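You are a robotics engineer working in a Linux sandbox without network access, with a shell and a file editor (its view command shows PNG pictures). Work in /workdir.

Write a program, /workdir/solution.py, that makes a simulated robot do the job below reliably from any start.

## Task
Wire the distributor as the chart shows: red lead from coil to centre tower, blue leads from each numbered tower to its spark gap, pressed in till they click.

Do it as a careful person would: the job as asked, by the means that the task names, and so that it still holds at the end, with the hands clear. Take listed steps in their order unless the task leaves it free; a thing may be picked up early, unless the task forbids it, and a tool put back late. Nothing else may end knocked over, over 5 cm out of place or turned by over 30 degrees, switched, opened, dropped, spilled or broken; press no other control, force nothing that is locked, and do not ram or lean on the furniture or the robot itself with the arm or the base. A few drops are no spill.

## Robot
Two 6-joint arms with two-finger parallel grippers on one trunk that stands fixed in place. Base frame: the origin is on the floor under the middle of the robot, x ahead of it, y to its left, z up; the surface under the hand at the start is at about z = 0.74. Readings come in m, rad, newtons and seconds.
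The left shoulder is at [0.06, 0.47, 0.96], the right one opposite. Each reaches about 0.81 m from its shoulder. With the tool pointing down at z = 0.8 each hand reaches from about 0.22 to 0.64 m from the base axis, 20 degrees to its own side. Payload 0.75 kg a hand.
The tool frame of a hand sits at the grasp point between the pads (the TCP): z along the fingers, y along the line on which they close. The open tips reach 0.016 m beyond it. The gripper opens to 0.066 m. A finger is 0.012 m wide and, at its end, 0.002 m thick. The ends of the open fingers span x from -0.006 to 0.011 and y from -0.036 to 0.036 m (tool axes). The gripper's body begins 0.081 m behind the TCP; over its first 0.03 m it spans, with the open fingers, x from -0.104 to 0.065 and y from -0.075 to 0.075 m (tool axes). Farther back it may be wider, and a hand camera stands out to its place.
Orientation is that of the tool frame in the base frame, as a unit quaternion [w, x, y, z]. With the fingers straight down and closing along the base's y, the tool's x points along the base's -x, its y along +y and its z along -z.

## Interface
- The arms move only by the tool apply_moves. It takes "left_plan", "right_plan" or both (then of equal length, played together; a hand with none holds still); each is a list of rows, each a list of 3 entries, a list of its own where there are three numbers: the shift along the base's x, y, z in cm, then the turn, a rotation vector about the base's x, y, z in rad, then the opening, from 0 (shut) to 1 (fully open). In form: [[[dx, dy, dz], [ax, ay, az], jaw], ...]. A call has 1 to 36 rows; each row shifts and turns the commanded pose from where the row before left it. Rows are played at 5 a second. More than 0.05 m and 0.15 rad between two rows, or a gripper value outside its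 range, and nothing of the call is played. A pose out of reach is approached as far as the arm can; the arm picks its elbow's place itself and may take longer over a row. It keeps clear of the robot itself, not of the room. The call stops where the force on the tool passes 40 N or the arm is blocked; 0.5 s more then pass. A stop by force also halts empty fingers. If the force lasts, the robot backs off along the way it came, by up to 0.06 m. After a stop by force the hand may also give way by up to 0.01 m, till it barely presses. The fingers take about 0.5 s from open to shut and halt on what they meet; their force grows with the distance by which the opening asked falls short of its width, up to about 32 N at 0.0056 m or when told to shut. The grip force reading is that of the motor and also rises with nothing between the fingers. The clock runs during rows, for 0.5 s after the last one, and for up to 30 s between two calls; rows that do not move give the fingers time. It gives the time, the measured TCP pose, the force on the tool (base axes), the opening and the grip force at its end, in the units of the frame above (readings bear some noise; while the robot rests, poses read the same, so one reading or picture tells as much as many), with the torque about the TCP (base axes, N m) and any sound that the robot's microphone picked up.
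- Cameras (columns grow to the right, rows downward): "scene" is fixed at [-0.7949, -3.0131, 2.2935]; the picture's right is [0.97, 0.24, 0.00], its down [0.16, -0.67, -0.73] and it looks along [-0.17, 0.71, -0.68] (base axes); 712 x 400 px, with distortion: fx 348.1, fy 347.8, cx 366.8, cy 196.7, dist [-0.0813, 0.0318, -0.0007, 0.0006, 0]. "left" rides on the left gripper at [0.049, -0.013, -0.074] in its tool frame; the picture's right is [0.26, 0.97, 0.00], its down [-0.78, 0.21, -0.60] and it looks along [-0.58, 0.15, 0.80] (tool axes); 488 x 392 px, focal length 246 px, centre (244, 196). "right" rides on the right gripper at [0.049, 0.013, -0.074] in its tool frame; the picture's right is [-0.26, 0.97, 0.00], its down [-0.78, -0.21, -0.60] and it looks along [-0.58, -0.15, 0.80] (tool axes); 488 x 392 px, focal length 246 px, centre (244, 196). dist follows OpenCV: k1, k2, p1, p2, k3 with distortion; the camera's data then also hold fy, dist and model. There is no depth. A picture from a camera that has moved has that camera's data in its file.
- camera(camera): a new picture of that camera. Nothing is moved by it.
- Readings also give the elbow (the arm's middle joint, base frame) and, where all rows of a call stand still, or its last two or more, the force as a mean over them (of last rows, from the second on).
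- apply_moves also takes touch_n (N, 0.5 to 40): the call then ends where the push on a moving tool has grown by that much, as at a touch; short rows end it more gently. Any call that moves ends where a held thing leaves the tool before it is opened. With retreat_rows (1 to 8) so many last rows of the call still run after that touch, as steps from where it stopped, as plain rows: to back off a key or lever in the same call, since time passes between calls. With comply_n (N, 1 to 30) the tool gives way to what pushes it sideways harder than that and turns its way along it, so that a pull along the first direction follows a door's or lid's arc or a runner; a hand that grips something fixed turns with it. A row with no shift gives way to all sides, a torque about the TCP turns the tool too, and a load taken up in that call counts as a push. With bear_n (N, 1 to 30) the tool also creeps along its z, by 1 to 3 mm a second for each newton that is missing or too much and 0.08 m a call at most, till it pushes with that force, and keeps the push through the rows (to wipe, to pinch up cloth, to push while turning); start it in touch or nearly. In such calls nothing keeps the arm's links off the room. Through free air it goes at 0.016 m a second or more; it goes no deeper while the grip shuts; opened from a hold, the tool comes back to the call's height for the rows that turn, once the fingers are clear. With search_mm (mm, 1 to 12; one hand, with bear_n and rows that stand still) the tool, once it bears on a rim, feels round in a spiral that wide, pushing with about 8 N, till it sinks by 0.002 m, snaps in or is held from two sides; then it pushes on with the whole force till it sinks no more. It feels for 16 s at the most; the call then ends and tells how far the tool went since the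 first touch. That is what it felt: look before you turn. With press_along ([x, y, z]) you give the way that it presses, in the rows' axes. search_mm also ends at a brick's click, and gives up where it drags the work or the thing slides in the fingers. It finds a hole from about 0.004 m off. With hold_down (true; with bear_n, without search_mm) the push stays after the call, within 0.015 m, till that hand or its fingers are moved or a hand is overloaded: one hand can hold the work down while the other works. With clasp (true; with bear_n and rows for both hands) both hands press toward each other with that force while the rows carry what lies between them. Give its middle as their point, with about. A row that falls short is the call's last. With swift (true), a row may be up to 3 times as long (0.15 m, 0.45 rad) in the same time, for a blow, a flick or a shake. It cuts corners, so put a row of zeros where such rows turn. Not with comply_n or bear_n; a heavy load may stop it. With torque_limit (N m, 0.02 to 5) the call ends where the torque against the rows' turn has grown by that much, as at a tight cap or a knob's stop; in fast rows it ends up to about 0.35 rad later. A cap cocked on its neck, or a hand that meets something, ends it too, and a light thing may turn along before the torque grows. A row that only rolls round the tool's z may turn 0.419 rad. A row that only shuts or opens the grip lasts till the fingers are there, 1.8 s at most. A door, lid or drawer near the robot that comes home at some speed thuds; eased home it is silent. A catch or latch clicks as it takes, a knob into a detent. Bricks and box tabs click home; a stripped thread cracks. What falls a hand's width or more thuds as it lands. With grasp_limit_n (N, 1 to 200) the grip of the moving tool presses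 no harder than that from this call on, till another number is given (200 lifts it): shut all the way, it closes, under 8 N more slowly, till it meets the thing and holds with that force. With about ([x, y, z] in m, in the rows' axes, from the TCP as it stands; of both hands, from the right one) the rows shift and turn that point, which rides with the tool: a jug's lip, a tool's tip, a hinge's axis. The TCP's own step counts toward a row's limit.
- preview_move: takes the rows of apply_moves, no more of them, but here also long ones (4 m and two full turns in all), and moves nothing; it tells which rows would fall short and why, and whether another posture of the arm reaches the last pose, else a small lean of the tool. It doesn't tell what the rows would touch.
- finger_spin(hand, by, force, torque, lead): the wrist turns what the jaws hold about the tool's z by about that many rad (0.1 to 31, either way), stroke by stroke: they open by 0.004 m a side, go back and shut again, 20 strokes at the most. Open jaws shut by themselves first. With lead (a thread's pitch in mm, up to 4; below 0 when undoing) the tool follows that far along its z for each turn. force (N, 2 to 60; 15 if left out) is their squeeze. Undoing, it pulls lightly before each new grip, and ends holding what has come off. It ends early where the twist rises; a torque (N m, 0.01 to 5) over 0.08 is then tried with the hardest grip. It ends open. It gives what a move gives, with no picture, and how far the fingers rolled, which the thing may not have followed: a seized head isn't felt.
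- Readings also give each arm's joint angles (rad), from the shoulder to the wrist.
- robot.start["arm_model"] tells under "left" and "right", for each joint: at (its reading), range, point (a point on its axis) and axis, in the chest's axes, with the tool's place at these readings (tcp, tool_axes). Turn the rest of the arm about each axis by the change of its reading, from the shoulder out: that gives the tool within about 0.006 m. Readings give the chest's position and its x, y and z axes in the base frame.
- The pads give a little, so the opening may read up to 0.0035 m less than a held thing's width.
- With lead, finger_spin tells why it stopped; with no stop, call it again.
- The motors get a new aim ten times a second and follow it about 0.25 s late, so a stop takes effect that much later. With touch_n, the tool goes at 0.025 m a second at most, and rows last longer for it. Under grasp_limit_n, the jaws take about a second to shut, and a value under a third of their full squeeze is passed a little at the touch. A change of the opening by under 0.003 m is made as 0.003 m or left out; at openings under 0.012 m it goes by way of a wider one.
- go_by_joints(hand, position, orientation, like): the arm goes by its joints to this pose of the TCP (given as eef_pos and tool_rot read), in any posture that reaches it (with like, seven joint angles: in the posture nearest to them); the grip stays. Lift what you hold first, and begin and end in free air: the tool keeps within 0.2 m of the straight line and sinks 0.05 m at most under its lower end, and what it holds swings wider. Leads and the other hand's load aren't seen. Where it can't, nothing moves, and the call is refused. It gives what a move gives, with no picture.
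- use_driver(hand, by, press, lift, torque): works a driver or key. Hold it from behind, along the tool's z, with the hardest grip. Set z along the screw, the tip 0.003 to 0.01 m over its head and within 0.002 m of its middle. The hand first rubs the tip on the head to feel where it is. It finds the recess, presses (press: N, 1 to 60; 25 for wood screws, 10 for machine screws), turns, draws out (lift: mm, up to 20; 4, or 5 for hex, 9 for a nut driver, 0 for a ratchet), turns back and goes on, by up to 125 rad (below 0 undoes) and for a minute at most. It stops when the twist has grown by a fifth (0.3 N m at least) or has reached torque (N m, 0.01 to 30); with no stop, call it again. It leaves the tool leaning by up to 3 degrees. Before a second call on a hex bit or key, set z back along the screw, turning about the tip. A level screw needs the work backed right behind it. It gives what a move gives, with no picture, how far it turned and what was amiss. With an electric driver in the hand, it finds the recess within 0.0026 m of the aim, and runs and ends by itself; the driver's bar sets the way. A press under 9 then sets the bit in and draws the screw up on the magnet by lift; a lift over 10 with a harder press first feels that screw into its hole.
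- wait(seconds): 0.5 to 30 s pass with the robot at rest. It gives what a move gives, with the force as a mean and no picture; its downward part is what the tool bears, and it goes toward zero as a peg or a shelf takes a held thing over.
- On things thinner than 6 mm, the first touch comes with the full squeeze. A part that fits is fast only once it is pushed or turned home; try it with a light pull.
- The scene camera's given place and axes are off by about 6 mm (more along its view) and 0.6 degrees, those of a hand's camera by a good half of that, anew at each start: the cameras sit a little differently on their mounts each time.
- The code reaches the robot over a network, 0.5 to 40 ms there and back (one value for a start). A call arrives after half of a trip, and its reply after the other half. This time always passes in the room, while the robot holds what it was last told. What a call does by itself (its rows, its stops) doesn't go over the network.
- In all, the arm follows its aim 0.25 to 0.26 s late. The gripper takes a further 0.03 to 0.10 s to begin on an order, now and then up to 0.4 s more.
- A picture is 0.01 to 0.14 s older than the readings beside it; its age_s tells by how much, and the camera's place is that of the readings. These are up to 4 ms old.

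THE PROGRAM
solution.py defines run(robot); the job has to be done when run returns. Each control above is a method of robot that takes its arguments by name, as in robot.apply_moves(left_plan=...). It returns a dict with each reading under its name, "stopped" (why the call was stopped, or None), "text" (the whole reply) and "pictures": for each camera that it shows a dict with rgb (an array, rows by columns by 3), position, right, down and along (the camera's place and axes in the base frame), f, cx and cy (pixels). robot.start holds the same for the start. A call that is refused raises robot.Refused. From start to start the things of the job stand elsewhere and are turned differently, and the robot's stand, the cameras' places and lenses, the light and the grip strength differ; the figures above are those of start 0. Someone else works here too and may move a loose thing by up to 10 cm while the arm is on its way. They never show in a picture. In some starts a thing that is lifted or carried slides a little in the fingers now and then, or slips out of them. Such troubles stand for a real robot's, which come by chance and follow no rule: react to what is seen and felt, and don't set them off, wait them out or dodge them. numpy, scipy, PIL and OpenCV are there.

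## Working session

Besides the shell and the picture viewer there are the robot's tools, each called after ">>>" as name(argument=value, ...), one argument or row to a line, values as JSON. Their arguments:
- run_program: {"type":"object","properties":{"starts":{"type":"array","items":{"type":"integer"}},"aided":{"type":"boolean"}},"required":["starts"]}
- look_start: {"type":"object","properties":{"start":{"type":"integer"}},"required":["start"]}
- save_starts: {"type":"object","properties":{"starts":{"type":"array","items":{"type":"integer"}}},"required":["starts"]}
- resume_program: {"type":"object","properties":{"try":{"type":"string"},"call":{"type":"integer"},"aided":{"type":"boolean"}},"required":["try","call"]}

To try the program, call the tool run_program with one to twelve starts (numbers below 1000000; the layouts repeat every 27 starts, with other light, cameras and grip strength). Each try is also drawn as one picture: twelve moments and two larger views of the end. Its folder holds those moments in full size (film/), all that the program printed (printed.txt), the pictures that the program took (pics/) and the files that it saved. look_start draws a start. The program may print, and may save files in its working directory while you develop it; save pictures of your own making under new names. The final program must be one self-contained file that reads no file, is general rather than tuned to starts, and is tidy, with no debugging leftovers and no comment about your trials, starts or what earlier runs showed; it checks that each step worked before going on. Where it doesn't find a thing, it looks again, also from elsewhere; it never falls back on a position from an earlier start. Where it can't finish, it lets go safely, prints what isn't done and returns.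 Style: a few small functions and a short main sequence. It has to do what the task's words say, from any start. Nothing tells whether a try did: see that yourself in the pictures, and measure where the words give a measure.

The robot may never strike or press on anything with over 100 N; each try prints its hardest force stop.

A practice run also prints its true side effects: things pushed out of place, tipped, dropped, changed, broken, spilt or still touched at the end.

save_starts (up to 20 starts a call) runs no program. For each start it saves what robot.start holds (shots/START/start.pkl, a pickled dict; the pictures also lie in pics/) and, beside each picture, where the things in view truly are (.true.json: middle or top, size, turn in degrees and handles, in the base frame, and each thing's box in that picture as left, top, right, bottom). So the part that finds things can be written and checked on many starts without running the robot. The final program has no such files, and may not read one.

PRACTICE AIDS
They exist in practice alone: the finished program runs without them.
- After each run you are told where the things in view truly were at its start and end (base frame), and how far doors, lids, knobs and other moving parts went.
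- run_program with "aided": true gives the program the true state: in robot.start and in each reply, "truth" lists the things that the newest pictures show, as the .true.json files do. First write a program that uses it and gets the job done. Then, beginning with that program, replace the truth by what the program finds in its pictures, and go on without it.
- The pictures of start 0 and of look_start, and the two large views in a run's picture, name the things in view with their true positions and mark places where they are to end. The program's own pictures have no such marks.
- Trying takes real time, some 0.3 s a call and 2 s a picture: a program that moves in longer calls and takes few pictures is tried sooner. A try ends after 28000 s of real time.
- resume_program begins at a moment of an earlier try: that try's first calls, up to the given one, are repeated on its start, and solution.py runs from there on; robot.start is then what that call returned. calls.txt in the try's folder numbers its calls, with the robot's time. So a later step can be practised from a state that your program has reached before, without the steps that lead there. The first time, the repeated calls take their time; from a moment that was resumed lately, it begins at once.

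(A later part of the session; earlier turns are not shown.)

```bash
cd /workdir && cat src/e_arm.py src/f_bench.py
```

```text
# ---------------------------------------------------------------- the arms

UPPER_ARM, FOREARM, HAND = np.array([0.06, 0, 0.3]), 0.3, 0.2
TIPS = np.array([0.01, 0, 0.015])
JOINT_LOW = np.array([-3.0, -1.75, 0.36, -2.75, 0.14, -2.9])
JOINT_HIGH = np.array([3.0, 1.2, 3.0, 2.75, 2.15, 2.9])
SLACK = np.array([0.003, 0.0145, 0.0075, 0.005, 0.005, 0.004])    # how far friction lets a joint trail its aim
SAG = np.array([0, 0.021, 0.007, 0, 0, 0])                        # how far the weight takes it past its aim
STIFFNESS = np.array([300, 240, 260, 90, 90, 90])                 # N m per rad
FULL_OPENING = 0.066
# Balls that fill a finger and the rest of the left hand: x, y, z in the tool's frame and radius, in mm.
FINGER = np.array([(6, 1, 13, 2.5), (0, 1, 13, 2.5), (9, 3, 1, 3.5), (-2, 3, 1, 3.5), (13, 4.5, -13, 5), (-6, 4.5, -14, 5),
                   (16, 6, -25, 6.5), (-12, 6, -28, 6.5), (19, 7.5, -36, 8), (23, 9, -49, 10), (-20, 9, -50, 10),
                   (0, 9, -52, 10), (12, 10, -70, 12), (-12, 10, -70, 12)]) * MM
PALM = np.array([*[(0, y, -105, 27) for y in (-48, -24, 0, 24, 48)], (0, 0, -150, 35), (0, 0, -200, 35),
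                 (54, -13, -88, 23), (-45, 0, -120, 18), (-80, 0, -110, 26)]) * MM


class Arm:
    """One arm, moved in joint space; q holds its joint angles, corrected by the calibration."""

    def __init__(self, robot, name):
        self.robot, self.name, self.side = robot, name, 1 if name == "left" else -1
        self.shoulder = np.array([0.06, 0.47 * self.side, 0.96])
        self.signs = np.array([-self.side, 1, 1, -self.side, 1, -self.side])
        self.errors = np.zeros(12)                                # joint zeros, camera's shift, camera's turn
        self.read(robot.start if f"{name}_width" in robot.start else robot.wait(seconds=0.5))
        self.slack, self.sag = SLACK, SAG
        self.aim, self.lag = self.reading - SAG, np.zeros(6)
        self.opening, self.snaps = self.width, 0
        self.mount = self.held = self.taken_at = None

    def read(self, reply):
        self.reply = reply
        self.reading = np.array(reply[f"{self.name}_joint angles"])[[0, 1, 3, 4, 5, 6]] * self.signs
        self.width = reply[f"{self.name}_width"]
        self.force = np.array(reply[f"{self.name}_contact_force"])

    @property
    def q(self):
        return self.reading + self.errors[:6]

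    def pose(self, q=None):
        q = self.q if q is None else q
        upper = turn(EZ * q[0]) @ turn(EY * q[1])
        fore = upper @ turn(EY * q[2])
        axes = fore @ turn(EZ * q[3]) @ turn(EY * q[4]) @ turn(EZ * q[5])
        return self.shoulder + upper @ UPPER_ARM + FOREARM * fore[:, 2] + HAND * axes[:, 2], axes

    def stretch(self, point, axes):
        return np.linalg.norm(point - HAND * axes[:, 2] - self.shoulder)

    def solve(self, point, axes):
        """The joint angles for a tool pose, or None. The wrist is always bent the same way, so it never flips."""
        wrist, span, upper = point - HAND * axes[:, 2] - self.shoulder, self.stretch(point, axes), np.linalg.norm(UPPER_ARM)
        if not 0.15 < span < 0.602:
            return None
        crook = np.arctan2(UPPER_ARM[0], UPPER_ARM[2])
        shoulder = np.arccos(wrist[2] / span) - np.arccos((upper ** 2 + span ** 2 - FOREARM ** 2) / (2 * upper * span)) - crook
        elbow = np.pi - np.arccos((upper ** 2 + FOREARM ** 2 - span ** 2) / (2 * upper * FOREARM)) + crook
        m = (turn(EZ * bearing(wrist)) @ turn(EY * (shoulder + elbow))).T @ axes
        q = np.array([bearing(wrist), shoulder, elbow, np.arctan2(m[1, 2], m[0, 2]),
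                      np.arccos(np.clip(m[2, 2], -1, 1)), np.arctan2(m[2, 1], -m[2, 0])])
        return q if (q > JOINT_LOW).all() and (q < JOINT_HIGH).all() else None

    def place(self, offset, q=None):
        """Where a point is that rides with the tool."""
        point, axes = self.pose(q)
        return point + axes @ offset

    def jacobian(self, offset, q=None, joints=6):
        """How a point that rides with the tool moves with each joint."""
        q = self.q if q is None else q
        return (np.array([self.place(offset, q + step) for step in 1e-5 * np.eye(6)[:joints]]) - self.place(offset, q)).T / 1e-5

    def path(self, start, goal, speed=1.0):
        """Joint angles on the way between two: the wrist turns evenly while the fingertips go straight."""
        first, last = self.place(TIPS, start), self.place(TIPS, goal)
        count = int(max(np.linalg.norm(last - first) / 0.014, np.abs(goal - start).max() / 0.05) / speed) + 1
        path, swing = [], min(abs(goal[3] - start[3]), 2.6)
        for share in (1 - np.cos(np.linspace(0, np.pi, count + 1)[1:])) / 2:
            q = start + share * (goal - start)
            q[4] = max(q[4] * np.cos(swing / 2) / np.cos((share - 0.5) * swing), JOINT_LOW[4])
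            for _ in range(3):
                slope = self.jacobian(TIPS, q, 3)
                miss = first + share * (last - first) - self.place(TIPS, q)
                q[:3] += np.linalg.solve(slope.T @ slope + 0.002 * np.eye(3), slope.T @ miss)
            path.append(np.clip(q, JOINT_LOW, JOINT_HIGH))
        return path[:-1] + [goal]

    def command(self, steps, rest=1):
        """Plays steps of the joints' aims, one row each unless a step is too long for that."""
        rows, jaw = [], float(np.clip(self.opening / FULL_OPENING, 0, 1))
        for step in list(steps) + [np.zeros(6)] * rest:
            (p0, r0), (p1, r1) = self.pose(self.aim), self.pose(self.aim + step)
            parts = int(max(np.linalg.norm(p1 - p0) / 0.042, np.linalg.norm(turn_of(r1 @ r0.T)) / 0.13)) + 1
            for _ in range(parts):
                (p0, r0), (p1, r1) = self.pose(self.aim), self.pose(self.aim + step / parts)
                self.aim = self.aim + step / parts
                rows.append([(100 * (p1 - p0)).tolist(), turn_of(r1 @ r0.T).tolist(), jaw])
        for first in range(0, len(rows), 36):
            self.read(self.robot.apply_moves(**{f"{self.name}_plan": rows[first:first + 36]}))
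            self.snaps += any(line.startswith("heard") and ("snap" in line or "click" in line)
                              for line in self.reply["text"].splitlines())
            if self.reply["stopped"] or "commanded pose is now" in self.reply["text"]:
                self.aim, self.lag = self.reading.copy(), np.minimum(self.sag, self.slack)
                raise Trouble(f"the {self.name} arm did not get through its move ({self.reply['stopped']})")

    def take_up(self, change):
        """The step of the aims that makes this change of the joints in spite of their slack."""
        slack = np.where(np.abs(change) > 2e-4, self.slack * np.sign(change) - self.lag, 0)
        self.lag = self.lag + slack
        return change + slack

    def feel_slack(self):
        """Rocks the joints a little in free air to learn their slack and sag in this posture."""
        trails = []
        for way in np.array([[1, 1, -1, 1, 1, 1], [-1, -1, 1, -1, -1, -1]]):
            self.command([(self.reading - self.sag + way * (1.3 * SLACK + 0.004) - self.aim) / 3] * 3)
            trails.append(self.aim - self.reading)
        self.sag, self.lag = -(trails[0] + trails[1]) / 2, (trails[1] - trails[0]) / 2
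        self.slack = np.clip(np.abs(self.lag), 0.4 * SLACK, 1.6 * SLACK)
        note('  slack', (self.slack * 1e3).round(), (self.sag * 1e3).round())

    def relax(self):
        """Takes the load off the hand without moving it."""
        self.lag = np.zeros(6)
        self.command([(self.reading - self.sag - self.aim) / 3] * 3)

    def follow(self, path):
        self.command([self.take_up(step) for step in np.diff([self.q, *path], axis=0)])

    def move(self, q, speed=1.0):
        self.follow(self.path(self.q, q, speed))

    def reset(self, point, axes):
        """Goes to a pose in free air from any posture, and so learns exactly where the joints are aimed."""
        q, (*xyz, w) = self.solve(point, axes), Rotation.from_matrix(axes).as_quat()
        try:
            self.read(self.robot.go_by_joints(hand=self.name, position=point.tolist(), orientation=[w, *xyz],
                                              like=np.insert(q * self.signs, 2, 0).tolist()))
        except self.robot.Refused as refusal:
            raise Trouble(f"the {self.name} arm can't go to its rest: {refusal}")
        self.aim = q
        self.lag = np.clip(q + self.sag - self.reading, -self.slack, self.slack)

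    def go(self, point, axes=None, speed=1.0, within=0.006):
        q = self.solve(point, self.pose()[1] if axes is None else axes)
        if q is None:
            raise Trouble(f"the {self.name} arm can't reach {point.round(2)}")
        for _ in range(3):
            self.move(q, speed)
            if np.linalg.norm(self.pose()[0] - point) < within:
                break
            if np.linalg.norm(self.force) > 16:
                raise Trouble(f"something is in the {self.name} hand's way")

    def shift(self, vector, offset=np.zeros(3)):
        """A small move of a point that rides with the tool, made by the three big joints alone."""
        change = np.r_[np.linalg.solve(self.jacobian(offset)[:, :3], vector), 0, 0, 0]
        self.move(self.q + change, 0.5)

    def lean(self, spin, offset):
        """A small turn about a point that rides with the tool."""
        spins = [turn_of(self.pose(self.q + step)[1] @ self.pose()[1].T) / 1e-5 for step in 1e-5 * np.eye(6)]
        slope = np.vstack([10 * self.jacobian(offset), np.transpose(spins)])
        self.move(self.q + np.linalg.solve(slope.T @ slope + 0.003 * np.eye(6), slope.T @ np.r_[0, 0, 0, spin]), 0.4)

    def lower(self, distance, offset):
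        """Lets a point that rides with the tool down by the shoulder alone."""
        change = np.zeros(6)
        change[1] = -distance / self.jacobian(offset)[2, 1]
        step = self.take_up(change)
        step[[0, 2]] = -self.lag[[0, 2]]
        self.lag[[0, 2]] = 0
        self.command([step - change] + [change / 3] * 3)

    def grip(self, opening):
        self.opening = opening
        self.command([], rest=3)

    def release(self, opening):
        self.held = None
        self.grip(opening)

    def has_boot(self):
        return 0.011 < self.width < 0.019

    def camera_pose(self, reading, errors):
        point, axes = self.pose(reading + errors[:6])
        return point + axes @ (self.mount[0] + errors[6:9]), axes @ turn(errors[9:]) @ self.mount[1]

    def look(self):
        view = View(self.robot.camera(camera=self.name)["pictures"][self.name])
        if self.mount is None:
            w, *xyz = self.reply[f"{self.name}_tool_rot"]
            axes = Rotation.from_quat([*xyz, w]).as_matrix()
            self.mount = axes.T @ (view.eye - self.reply[f"{self.name}_eef_pos"]), axes.T @ view.axes
        view.eye, view.axes = self.camera_pose(self.reading, self.errors)
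        return view

    def seen_pose(self, view):
        """The tool's pose as it follows from a view whose camera pose has been corrected."""
        axes = view.axes @ (turn(self.errors[9:]) @ self.mount[1]).T
        return view.eye - axes @ (self.mount[0] + self.errors[6:9]), axes

    def watch_pose(self, point, heading, pitch, distance):
        """A tool pose that shows a point just beyond the fingertips."""
        axes = tool_axes(heading, pitch)
        return point - axes @ (np.array([0.0485, -0.013 * self.side, -0.074])
                               + distance * unit(np.array([-0.3, 0.1 * self.side, 0.95]))), axes

    def balls(self, point, axes, opening):
        """The hand as balls: centres and radii."""
        fingers = FINGER + [0, opening / 2, 0, 0]
        balls = np.vstack([fingers, fingers * [1, -1, 1, 1], PALM * [1, self.side, 1, 1]])
        return point + balls[:, :3] @ axes.T, balls[:, 3]

# ---------------------------------------------------------------- the bench

# Further things to keep clear of, as boxes in the board's frame: the vacuum can and the chart's place.
KEEP_OUT = np.array([[(24, -82, 50), (73, -30, 100)], [(150, -350, 0), (400, 350, 80)], [(185, -350, 0), (400, 350, 270)]]) * MM


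Lead = namedtuple("Lead", "hand colour sockets side")    # side: where the free boot best hangs, 1 for left of the hand
LEADS = [Lead("left", "red", ("coil", "centre tower"), -1), Lead("left", "blue", ("gap 1", "tower 1"), 1),
         Lead("right", "blue", ("gap 2", "tower 2"), 1), Lead("right", "blue", ("gap 3", "tower 3"), -1),
         Lead("right", "blue", ("gap 4", "tower 4"), -1)]


@lru_cache
def obstacles(plugged):
    """The board's round parts with the boots in these sockets, points on their cables and how stiff each point is."""
    boots = [(*SOCKETS[name][:2], 0, SOCKETS[name][2] + height, radius, radius)
             for name in plugged for height, radius in ((27, 8), (42, 5))]
    rise = np.linspace(0, 200, 13)[:, None]
    legs = [SOCKETS[a] + np.subtract(SOCKETS[b], SOCKETS[a]) * (1 - np.sqrt(1 - rise / 200)) / 2 + (40 + rise) * EZ
            for lead in LEADS for a, b in (lead.sockets, lead.sockets[::-1]) if a in plugged]
    return (np.vstack([ROUND_PARTS, np.reshape(boots, (-1, 6)) * MM]), np.reshape(legs, (-1, 3)) * MM,
            np.tile(1 - 0.65 * ramp(rise[:, 0], 40, 110), len(legs)))


class Bench:
    """The arms, the board and the sockets that hold a boot."""

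    def __init__(self, robot):
        self.left, self.right = Arm(robot, "left"), Arm(robot, "right")
        self.board, self.sightings, self.plugged = None, [], ()
        self.lying, self.expected, self.dropped = [], None, False
        self.choice, self.failed = (None, None), []

    def heading(self, arm, degrees):
        """A direction, counted from the board's x away from the arm's own side."""
        return self.board.yaw - degrees * DEG * arm.side

    def failures(self, kind, vector, within):
        """How often a choice like this has ended in a mishap."""
        return sum(np.linalg.norm(vector - other) < within for other_kind, other in self.failed if other_kind == kind)

    def clearances(self, centres, radii=0.0):
        """How far each ball is from the board, the boots in it and the chart."""
        p, parts = self.board.local(centres)[:, None], obstacles(self.plugged)[0]
        to_parts = np.maximum(np.hypot(p[..., 0] - parts[:, 0], p[..., 1] - parts[:, 1]) - (parts[:, 4] + parts[:, 5]) / 2, 0)
        to_parts = np.hypot(to_parts, np.maximum(p[..., 2] - parts[:, 3], 0))
        boxes = np.vstack([BOXES, KEEP_OUT])
        to_boxes = np.linalg.norm(np.maximum(np.maximum(boxes[:, 0] - p, p - boxes[:, 1]), 0), axis=2)
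        return np.minimum(to_parts.min(axis=1), to_boxes.min(axis=1)) - radii

    def room(self, centres, radii):
        """How far some balls are from the board and the table."""
        return min(self.clearances(centres, radii).min(), (centres[:, 2] - radii).min() - TABLE + 0.008)

    def snag(self, centres, radii):
        """How badly some balls run into the cables that are in, from 0 to 1."""
        _, points, stiffness = obstacles(self.plugged)
        gaps = (cdist(points, self.board.local(centres)) - radii).min(axis=1)
        return (stiffness * ramp(gaps, 0.015, -0.015)).max(initial=0)

    def strain(self, arm, point, axes, opening, room=0.003):
        """How awkward a tool pose is: 0 when it is easy, above 10 when it is out of the question."""
        q = arm.solve(point, axes)
        if q is None:
            return 100.0
        balls = arm.balls(point, axes, opening)
        return float(4 * ramp(arm.stretch(point, axes), 0.58, 0.602) + 3 * ramp(q[4], 0.35, 0.14) + 3 * ramp(abs(q[3]), 2.4, 2.75)
                     + 8 * max(0.0, 1 - self.room(*balls) / room) ** 2 + 8 * self.snag(*balls))

    def easiest(self, arm, choices, room=0.003, swing=0.0, opening=None):
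        """Of some (cost, pose, ...), the one with the least cost, strain and turning of the forearm."""
        def total(choice):
            q = arm.solve(*choice[1])
            if q is None:
                return np.inf
            return choice[0] + self.strain(arm, *choice[1], opening or max(arm.opening, arm.width), room) + swing * abs(q - arm.q)[3]

        return min(choices, key=total)

    def nearly(self, arm, point, axes, step=0.07):
        """A pose, leaned a little where that suits the wrist better."""
        return self.easiest(arm, [((abs(lean) + abs(veer)) / step, (point, turn(EZ * veer) @ turn(axes[:, 1] * lean) @ axes))
                                  for lean in np.arange(-3, 4) * step for veer in np.arange(-3, 4) * step], 0.002, 1.0)[1]

    def travel(self, arm, point, axes, speed=1.5, within=0.02):
        """Goes to a pose by the shortest way that keeps the hand and its boot clear of the board and the cables."""
        def room(q):
            centres, radii = arm.balls(*arm.pose(q), arm.opening if arm.held is None else arm.width)
            if arm.held is not None:
                centres, radii = np.vstack([centres, arm.place(arm.held.tip, q)]), np.append(radii, 0)
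            return min(self.room(centres, radii), 0.015) - 0.03 * self.snag(centres, radii)

        ends = [arm.pose(), (point, axes)]
        goal = arm.solve(point, axes)
        if goal is None:
            raise Trouble(f"the {arm.name} arm can't reach {point.round(2)}")
        ways = []
        for lift, back in ((None, 0), (0, 0), (0.03, 0), (0, 0.05), (0.04, 0.05), (0.02, 0.11), (0.1, 0.05), (0.02, 0.18), (0.1, 0.15)):
            vias = [] if lift is None else [
                arm.solve(np.r_[p[:2], max(ends[0][0][2], point[2]) + lift] - back * level(bearing(a[:, 2] - a[:, 0])), a)
                for p, a in ends]
            stops = [arm.q, *[via for via in vias if via is not None], goal]
            path = [q for a, b in zip(stops, stops[1:]) for q in arm.path(a, b, speed)]
            tips = np.array([arm.place(TIPS, q) for q in path])
            wanted = np.minimum.reduce([np.full(len(path), 0.015)] + [
                room(q) + 0.2 * np.linalg.norm(tips - arm.place(TIPS, q), axis=1) for q in (arm.q, goal)])
            ways.append((min([room(q) for q in path] - wanted) - 0.0003 * len(ways), path))
            if ways[-1][0] > -0.004:
                break
        margin, path = max(ways, key=lambda way: way[0])
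        if len(ways) > 1: note('  way', len(ways), margin / MM)
        arm.follow(path)
        if np.linalg.norm(arm.pose()[0] - point) > within:
            arm.go(point, axes, 0.6, within)

    def park_pose(self, arm):
        return np.array([0.24, 0.47 * arm.side, 1.04]), tool_axes(-0.3 * arm.side, 15 * DEG)

    def park(self, arm):
        self.travel(arm, *self.park_pose(arm))
        arm.opening = FULL_OPENING
        arm.reset(*self.park_pose(arm))

    def calibrate(self):
        """Fits the board's place, the joints' zeros and the cameras' mounts to all sightings of the board."""
        spread = np.tile(np.repeat([0.04, 0.002, 0.004], [6, 3, 3]), 2)

        def misfit(x):
            board, errors = Board(*x[:3]), {self.left: x[3:15], self.right: x[15:]}
            rows = []
            for arm, reading, eye, axes in self.sightings:
                model_eye, model_axes = arm.camera_pose(reading, errors[arm])
                rows += [(board.world(eye) - model_eye) / MM, turn_of(board.axes @ axes @ model_axes.T) / (0.2 * DEG)]
            return np.r_[np.concatenate(rows), x[3:] / spread, x[2] / 0.2]

        start = np.r_[self.board.origin[:2], self.board.yaw, self.left.errors, self.right.errors]
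        x = least_squares(misfit, start, loss="soft_l1", f_scale=2, x_scale=0.01, max_nfev=15).x
        self.board, self.left.errors, self.right.errors = Board(*x[:3]), x[3:15], x[15:]

    def find_board(self, arm):
        """Looks for the board without knowing where it is, from several places if need be."""
        for y, heading in ((0.16, -20), (0.05, -10), (0.28, -25), (-0.05, -25)):
            arm.go(np.array([0.26, y * arm.side, 1.06]), tool_axes(heading * arm.side * DEG, 8 * DEG), 1.5, 0.03)
            view = arm.look()
            agree, eye, axes = search_board(view)
            if agree > 280:
                if self.board is None:
                    yaw = turn_of(view.axes @ axes.T)[2]
                    self.board = Board(*(view.eye - turn(EZ * yaw) @ eye)[:2], yaw)
                self.sightings.append((arm, arm.reading, eye, axes))
                return self.calibrate()
        raise Trouble("the board is nowhere to be seen")

    def survey(self):
        """Finds the board, and calibrates each arm by looking at it from several sides."""
        for arm in (self.left, self.right):
            arm.reset(*self.park_pose(arm))
            arm.feel_slack()
        for arm in (self.left, self.right):
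            self.find_board(arm)
            for heading, pitch, distance in ((50, -10, 0.36), (35, 30, 0.31), (5, 50, 0.31), (45, 55, 0.30), (80, 45, 0.32)):
                pose = arm.watch_pose(self.board.world(np.array([0, 0, 0.08])),
                                      self.heading(arm, heading), pitch * DEG, distance)
                if self.strain(arm, *pose, FULL_OPENING, 0.04) < 7:
                    self.travel(arm, *pose, 2)
                    view = arm.look()
                    _, pixels, normals = self.board.edges(view)
                    (du, dv), _ = view.best_shift(pixels, normals, 30)
                    view.axes = view.axes @ turn(np.array([dv, -du, 0]) / view.f)
                    if self.board.align(view, (8, 6, 5, 4, 3, 2, 2)) > 230:
                        self.sightings.append((arm, arm.reading, self.board.local(view.eye), self.board.axes.T @ view.axes))
                        self.calibrate()
            self.park(arm)

    def close_look(self, arm):
        """A view from near the board, with the camera's pose corrected by the board's edges."""
        view = arm.look()
        points, pixels, normals = self.board.edges(view)
        view.agree, view.board = 0, self.board
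        if len(points) > 30:
            (du, dv), _ = view.best_shift(pixels, normals, 12)
            distance = np.median((points - view.eye) @ view.axes[:, 2])
            view.eye = view.eye - view.axes @ np.array([du, dv, 0]) * distance / view.f
            view.agree = self.board.align(view, (5, 4, 3, 2, 2), 0.002, 0.008)
        return view

    def aim_at(self, arm, point, heading, pitch, distance):
        """Turns the open hand's camera to a point, from about this side."""
        arm.opening = FULL_OPENING
        self.travel(arm, *self.easiest(arm, [
            ((abs(veer) + abs(lean)) * 4, arm.watch_pose(point, heading + veer, pitch + lean, distance + back))
            for veer in np.arange(-4, 5) * 0.15 for lean in np.arange(-3, 3) * 0.15 for back in (0, 0.04)], 0.02, 0.3)[1])
```

```bash
cd /workdir && cat src/g_grip.py
```

```text
# ---------------------------------------------------------------- holding a boot

TILT = 38 * DEG        # the fingers slant toward the pin, so that the camera sees it and the hand clears the posts
TILTS = np.array([22, 30, 38]) * DEG
GRIP_AT = 0.0285       # from the pin's tip


def grip_pose(boot, toward, tilt, depth=0.008):
    """The tool pose that takes a boot from a given side; the boot's axis passes depth beyond the TCP."""
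    toward = unit(toward - (toward @ boot.axis) * boot.axis)
    z = np.cos(tilt) * toward - np.sin(tilt) * boot.axis
    x = -np.cos(tilt) * boot.axis - np.sin(tilt) * toward
    return boot.at(GRIP_AT) - depth * z, np.c_[x, np.cross(z, x), z]


def carried(boot, point, axes):
    return Boot(point + axes @ boot.tip, axes @ boot.axis, boot.colour)


def in_tool(boot, point, axes):
    return Boot((boot.tip - point) @ axes, boot.axis @ axes, boot.colour)


def carry_pose(held, tip, axis, toward):
    """The tool pose that gives the held boot this place and axis, with the hand looking toward a direction."""
    forward = unit(np.cross(EY, held.axis))
    forward *= np.sign(forward[2])
    axes = np.c_[toward, np.cross(axis, toward), axis] @ np.c_[forward, np.cross(held.axis, forward), held.axis].T
    return tip - axes @ held.tip, axes


def upright_pose(held, tip, heading):
    return carry_pose(held, tip, EZ, level(heading))


def refind(view, boot, spread, belief, least=0.45):
    """Finds a boot again near where it is expected."""
    sight = unit(boot.at(0.027) - view.eye)
    across = unit(np.cross(boot.axis, sight))
    count = int(spread / 0.002)
    middles = grid(boot.at(0.027), (across * 0.002, count), (np.cross(sight, across) * 0.002, count), (sight * 0.008, 1))
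    guesses = best_boots(view, middles, fan(boot.axis, sight, 5 * DEG, 3 + count // 4), 0.08, 3)
    guesses = [Boot(guess.tip, guess.axis, boot.colour) for guess in guesses] + [boot]
    fits = [guess.fitted([view], belief) for guess in guesses]
    best = max(fits, key=lambda fit: fit.agree - np.linalg.norm(fit.at(0.027) - boot.at(0.027)) * 5)
    if best.agree < least:
        raise Trouble("the boot is not where it was expected")
    return best


def measure_held(arm, view):
    """Where the boot sits in the fingers now."""
    if not arm.has_boot():
        raise Trouble("there is no boot between the fingers")
    point, axes = arm.seen_pose(view)
    before = carried(arm.held, point, axes)

    def belief(boot):
        return np.r_[(boot.at(GRIP_AT) - point) @ axes[:, 1] / 0.003, (boot.tip - before.tip) / 0.003,
                     (boot.axis - before.axis) / 0.03]

    boot = refind(view, before, 0.012, belief, least=0.25)
    arm.held = in_tool(boot, point, axes)
    return boot


def shut_on(arm, boot, pose):
    """Shuts the fingers on a boot that lies between them, and checks the grip."""
    arm.grip(0)
    arm.held, arm.taken_at = in_tool(boot, *pose), arm.pose()
    arm.held.tip[1] = 0
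    measure_held(arm, arm.look())
    grip = arm.held.at(GRIP_AT)
    note('held', (grip / MM).round(1), arm.held.axis, arm.width / MM)
    if grip[2] > 0.0175 or abs((grip - 0.01 * EZ) @ arm.held.axis) > 0.007:
        raise Trouble("the boot sits badly in the fingers")


# ---------------------------------------------------------------- boots that lie on the table

def lying(boot):
    return [boot.axis[2] / 0.08, (boot.at(0.027)[2] - TABLE - 0.008) / 0.006]


def clutter(view, boot):
    """How much lies across the boot or where the fingers have to go."""
    maps, across = colour_maps(view), unit(np.cross(EZ, boot.axis))
    beside = [grid(boot.at(0.028) + 0.0145 * side * across, (boot.axis * 0.003, 4), (across * 0.002, 1)) for side in (1, -1)]
    upon = grid(boot.at(0.025), (boot.axis * 0.002, 10))
    return (sum(sample(maps, view.project(spots)[None])[0][:, [0, 2, 3]].max(axis=1).mean() for spots in beside)
            + 3 * sample(maps, view.project(upon)[None])[0][:, 2:].max(axis=1).mean())


def boots_on_table(bench, arm, x=0.22):
    """Looks over the table on this arm's side and before the board."""
    boots = []
    arm.opening = FULL_OPENING
    for offset in (0.46, 0.31, 0.14):
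        y = np.clip(bench.board.origin[1] + offset * arm.side, -0.52, 0.52)
        bench.travel(arm, *bench.nearly(arm, np.array([x, y, 1.02]), tool_axes(0, 4 * DEG)), 2)
        view = arm.look()
        middles = grid(np.array([x + 0.15, y, TABLE + 0.009]), (EX * 0.003, 80), (EY * 0.003, 90))
        for guess in best_boots(view, middles, [level(a) for a in np.arange(0, 360, 10) * DEG], 0.2, 10):
            boot = guess.fitted([view], lying, (3, 2, 2))
            if boot.agree > 0.5 and bench.clearances(boot.at(0.027)[None])[0] > 0:
                boot.clutter = clutter(view, boot)
                boots.append(boot)
    distinct = []
    for boot in sorted(boots, key=lambda b: -b.agree):
        if all(np.linalg.norm(boot.at(0.027) - other.at(0.027)) > 0.013 for other in distinct):
            distinct.append(boot)
    return distinct


def partner_sides(boots):
    """Pairs the boots by how they lie; gives for each on which side its partner is (1 is to the left of its axis)."""
    def mismatch(pair):
        a, b = pair
        gap = b.tip - a.tip
        return abs(np.linalg.norm(gap) - 0.044) / 0.02 + abs(gap @ unit(a.axis + b.axis)) / 0.015 + np.linalg.norm(a.axis - b.axis) / 0.2

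    sides = {}
    for a, b in sorted(combinations(boots, 2), key=mismatch):
        if a.colour == b.colour and a not in sides and b not in sides and np.linalg.norm(a.tip - b.tip) < 0.12:
            sides[a] = np.sign(np.cross(a.axis, b.at(0.04) - a.at(0.04))[2])
            sides[b] = np.sign(np.cross(b.axis, a.at(0.04) - b.at(0.04))[2])
    return sides


def table_grip(boot, tilt):
    """The grip on a lying boot that brings the fingertips just down to the table."""
    return grip_pose(boot, -EZ, tilt, 0.016 + 0.006 * np.tan(abs(tilt)) - 0.0075 / np.cos(tilt))


def pick_up(bench, arm, boot, tilt, others):
    """Takes a boot from the table and lifts it; the fingers go down midway between it and its neighbours."""
    gap = min([np.linalg.norm(other.at(s) - boot.at(GRIP_AT)) for other in others if other is not boot
               for s in (0.015, 0.025, 0.035)] + [0.03])
    point, axes = table_grip(boot, tilt)
    arm.opening = 0.05
    bench.travel(arm, *bench.nearly(arm, point + 0.15 * EZ, axes), 2)
    for height, spread, arm.opening in ((0.07, 0.016, 0.05), (0.025, 0.008, max(gap - 0.002, 0.021))):
        arm.go(point + height * EZ, axes, 1, 0.004)
        boot = refind(arm.look(), boot, spread, lying)
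        point, axes = table_grip(boot, tilt)
    arm.go(point + 0.012 * EZ, axes, 0.5, 0.0015)
    arm.shift(point - arm.pose()[0])
    shut_on(arm, boot, (point, axes))
    arm.go(point + 0.05 * EZ, axes, 0.6, 0.02)
    bench.travel(arm, *bench.easiest(arm, [(abs(x - min(point[0], 0.33)) * 20, (np.array([x, point[1], 0.96]), axes))
                                           for x in np.arange(0.2, 0.5, 0.02)])[1], 1.2)


def put_down(bench, arm):
    """Lays the held lead out straight on the freest part of the table on this arm's side."""
    def crowding(tip):
        mine = grid(tip + 0.03 * EX, (EX * 0.03, 1), (EY * 0.044, 1))
        gaps = [np.linalg.norm(mine - boot.at(s), axis=1).min() for boot in bench.lying for s in np.arange(0, 0.25, 0.02)]
        return -min(gaps + [0.05]) * 100 + abs(tip[0] - 0.26) * 10 + abs(tip[1] - bench.board.origin[1])

    tips = [np.array([x, y, TABLE + 0.011]) for x in (0.22, 0.26, 0.3, 0.34) for y in np.arange(0, 0.53, 0.02) * arm.side
            if (y - bench.board.origin[1]) * arm.side > 0.23]
    point, axes = bench.easiest(arm, [(crowding(tip), carry_pose(arm.held, tip, EX, -EZ)) for tip in tips])[1]
    bench.travel(arm, *bench.nearly(arm, point + [0.05, 0, 0.2], axes))
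    arm.go(*bench.nearly(arm, point + [0.05, 0, 0.06], axes), 1, 0.02)
    arm.go(point, axes, 0.7, 0.005)
    bench.choice = "boot", arm.place(arm.held.tip)
    arm.release(0.03)
    arm.go(*bench.nearly(arm, point + 0.12 * EZ, axes), 1, 0.03)


# ---------------------------------------------------------------- boots that hang or lean anywhere

def loose_boots_in(bench, view, centre, radius, colour, known):
    """What one view shows of boots near a point, other than those known."""
    ahead = level(bearing(centre - view.eye))
    sight, across, count = unit(centre - view.eye), np.cross(EZ, ahead), int(radius / 0.003)
    middles = grid(centre, (sight * 0.025, count // 9), (across * 0.003, count), (np.cross(sight, across) * 0.003, count))
    middles = middles[(np.linalg.norm(middles - centre, axis=1) < radius) & (middles[:, 2] > TABLE - 0.01)]
    axes = [unit(axis + slant * sight) for axis in fan(across, sight, 9 * DEG, 20) for slant in (0, 0.8)]
    guesses = [guess for guess in best_boots(view, middles, axes, 0.1, 16)
               if guess.colour == colour and not any(guess.overlaps(boot, view.eye) for boot in known)]
    boots = []
    for guess in guesses[:5]:
        boot = guess.fitted([view], lambda b: (b.axis - guess.axis) / 0.4)
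        boot.score, boot.eye = guess.score + boot.agree, view.eye
        boots.append(boot)
    return [boot for boot in boots if boot.agree > 0.35]


def crossed(first, second):
    """The boot in space that fits two sightings best, scored by them and by how well they agree."""
    def misses(step):
        boot = first.moved(step)
        return np.concatenate([np.cross(unit(seen.at(s) - seen.eye), boot.at(s) - seen.eye) / 0.007
                               for seen in (first, second) for s in (0.002, 0.052)] + [step[3:] * 0.2])

    fit = least_squares(misses, np.zeros(6), x_scale=[0.01] * 3 + [0.3] * 3, max_nfev=20)
    boot = first.moved(fit.x)
    boot.score = first.score + second.score - np.linalg.norm(fit.fun)
    return boot


def locate(bench, views, centre, radius, colour, known):
    """Takes one view after another till two of them, from different sides, agree on a loose boot."""
    seen, boots = [], []
    for count, view in enumerate(views):
        new = loose_boots_in(bench, view, centre, radius, colour, known)
        boots += [crossed(a, b) for a in seen for b in new if unit(a.tip - a.eye) @ unit(b.tip - b.eye) < 0.97]
        boots = [boot for boot in boots if bench.room(boot.at(0.027)[None], 0) > 0 and np.linalg.norm(boot.at(0.027) - centre) < radius]
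        seen += new
        note('seen', [(round(b.score, 2), round(b.agree, 2)) for b in new], 'pairs', sorted([round(b.score, 2) for b in boots])[::-1][:3])
        best = max(boots, key=lambda boot: boot.score - 2 * np.linalg.norm(boot.at(0.027) - centre), default=None)
        if best and best.score > max(1.7 - 0.25 * count, 0.9):
            return best
    raise Trouble("no loose boot can be made out")


def find_loose(bench, arm, centre, radius, colour, heading):
    """Looks for a loose boot near a point on the board."""
    def views():
        for veer, pitch in ((20, 48), (-20, 48), (0, 15), (55, 45), (-55, 45), (90, 35), (-90, 35)):
            bench.aim_at(arm, centre, heading + veer * DEG, pitch * DEG, 0.12 + radius)
            yield bench.close_look(arm)

    seated = [Boot(bench.board.socket(name) - PIN * EZ, EZ) for name in bench.plugged]
    return locate(bench, views(), centre, radius, colour, seated + bench.lying)


def usual_free_boot(held, lead):
    """Where the free boot of a lead without kinks hangs, in the tool's frame."""
    return Boot(held.tip + 0.055 * lead.side * EY - 0.045 * held.axis, held.axis, lead.colour)


def free_boot(bench, arm, lead):
    """Turns the upright lead before the other hand's camera; gives the boot that hangs free, in the tool's frame."""
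    watcher = bench.left if arm is bench.right else bench.right
    tip = np.array([0.25, bench.board.origin[1] + 0.24 * arm.side, 0.94])
    poses = [bench.easiest(arm, [(5 * abs(veer), upright_pose(arm.held, tip, bench.heading(arm, degrees) + veer))
                                 for veer in np.arange(-2, 3) * 0.1])[1] for degrees in (55, 95, 20, 75, 120)]
    point, axes = poses[0]
    held = carried(arm.held, point, axes)

    def views():
        for pose in poses:
            bench.travel(arm, *pose)
            view, (now, turned) = watcher.look(), arm.pose()
            view.eye, view.axes = point + axes @ ((view.eye - now) @ turned), axes @ turned.T @ view.axes
            yield view

    boot = carried(usual_free_boot(arm.held, lead), point, axes)
    bench.travel(arm, point, axes)
    bench.aim_at(watcher, tip - 0.02 * EZ, bench.heading(watcher, 85), 42 * DEG, 0.28)
    with suppress(Trouble):
        boot = locate(bench, views(), tip, 0.2, lead.colour, [held])
    note('free', (upright_pose(Boot(0 * EZ, arm.held.axis), 0 * EZ, 0)[1] @ axes.T @ (boot.at(.027) - held.at(.027)) / MM).round(),
         (upright_pose(arm.held, 0 * EZ, 0)[1] @ axes.T @ boot.axis).round(2), hasattr(boot, 'score'))
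    bench.travel(watcher, *bench.park_pose(watcher), 2)
    return in_tool(boot, point, axes)


Grip = namedtuple("Grip", "cost toward tilt")


def loose_grip(bench, arm, boot, onward, step=6):
    """The best side and slant for taking a loose boot; onward gives for each slant what follows: its cost and heading."""
    grips = [Grip(200, EX, TILT)]
    for toward in fan(unit(np.cross(boot.axis, [0.6, 0.8, 0.001])), boot.axis, step * DEG, 180 // step):
        for tilt, (cost, heading) in onward.items():
            point, axes = grip_pose(boot, toward, tilt)
            cost += np.linalg.norm(toward - level(heading)) + 3 * bench.failures("grip", toward, 0.3)
            for back, opening, share in ((0, 0.028, 1), (0.028, 0.028, 0.5), (0.06, 0.04, 0.3)):
                if axes[2, 2] < 0.1 and cost < grips[-1].cost:
                    cost += share * min(bench.strain(arm, point - back * axes[:, 2], axes, opening, 0.009), 100 if back == 0 else 20)
            if axes[2, 2] < 0.1 and cost < grips[-1].cost:
                grips.append(Grip(cost, toward, tilt))
    return grips[-1]


def take_loose(bench, arm, boot, onward):
    """Closes in on a loose boot by sight and takes it."""
    cost, toward, tilt = loose_grip(bench, arm, boot, onward)
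    note('take', (bench.board.local(boot.at(0.027)) / MM).round(), boot.axis.round(2), 'cost', cost, 'h', round(bearing(toward) / DEG), toward[2], round(tilt / DEG))
    bench.choice = "grip", toward
    for distance, spread, arm.opening in ((0.085, 0.02, 0.055), (0.055, 0.016, 0.04), (0.028, 0.012, 0.028)):
        point, axes = grip_pose(boot, toward, tilt)
        bench.travel(arm, *bench.nearly(arm, point - distance * axes[:, 2], axes), 1.2, 0.12 * distance)
        view, before = bench.close_look(arm), boot
        boot = refind(view, boot, spread, lambda b: np.r_[(b.axis - before.axis) / 0.1, (b.tip - before.tip) / 0.008], 0.38)
        note('refound', (bench.board.local(boot.at(0.027)) / MM).round(), boot.axis.round(2), boot.agree)
    point, axes = grip_pose(boot, toward, tilt)
    if bench.room(*arm.balls(point, axes, 0.024)) < -0.002:
        raise Trouble("there is no room for the fingers at the loose boot")
    arm.go(*bench.nearly(arm, point + arm.pose()[0] - arm.seen_pose(view)[0], axes, 0.02), 0.5, 0.0025)
    shut_on(arm, boot, (point, axes))
```

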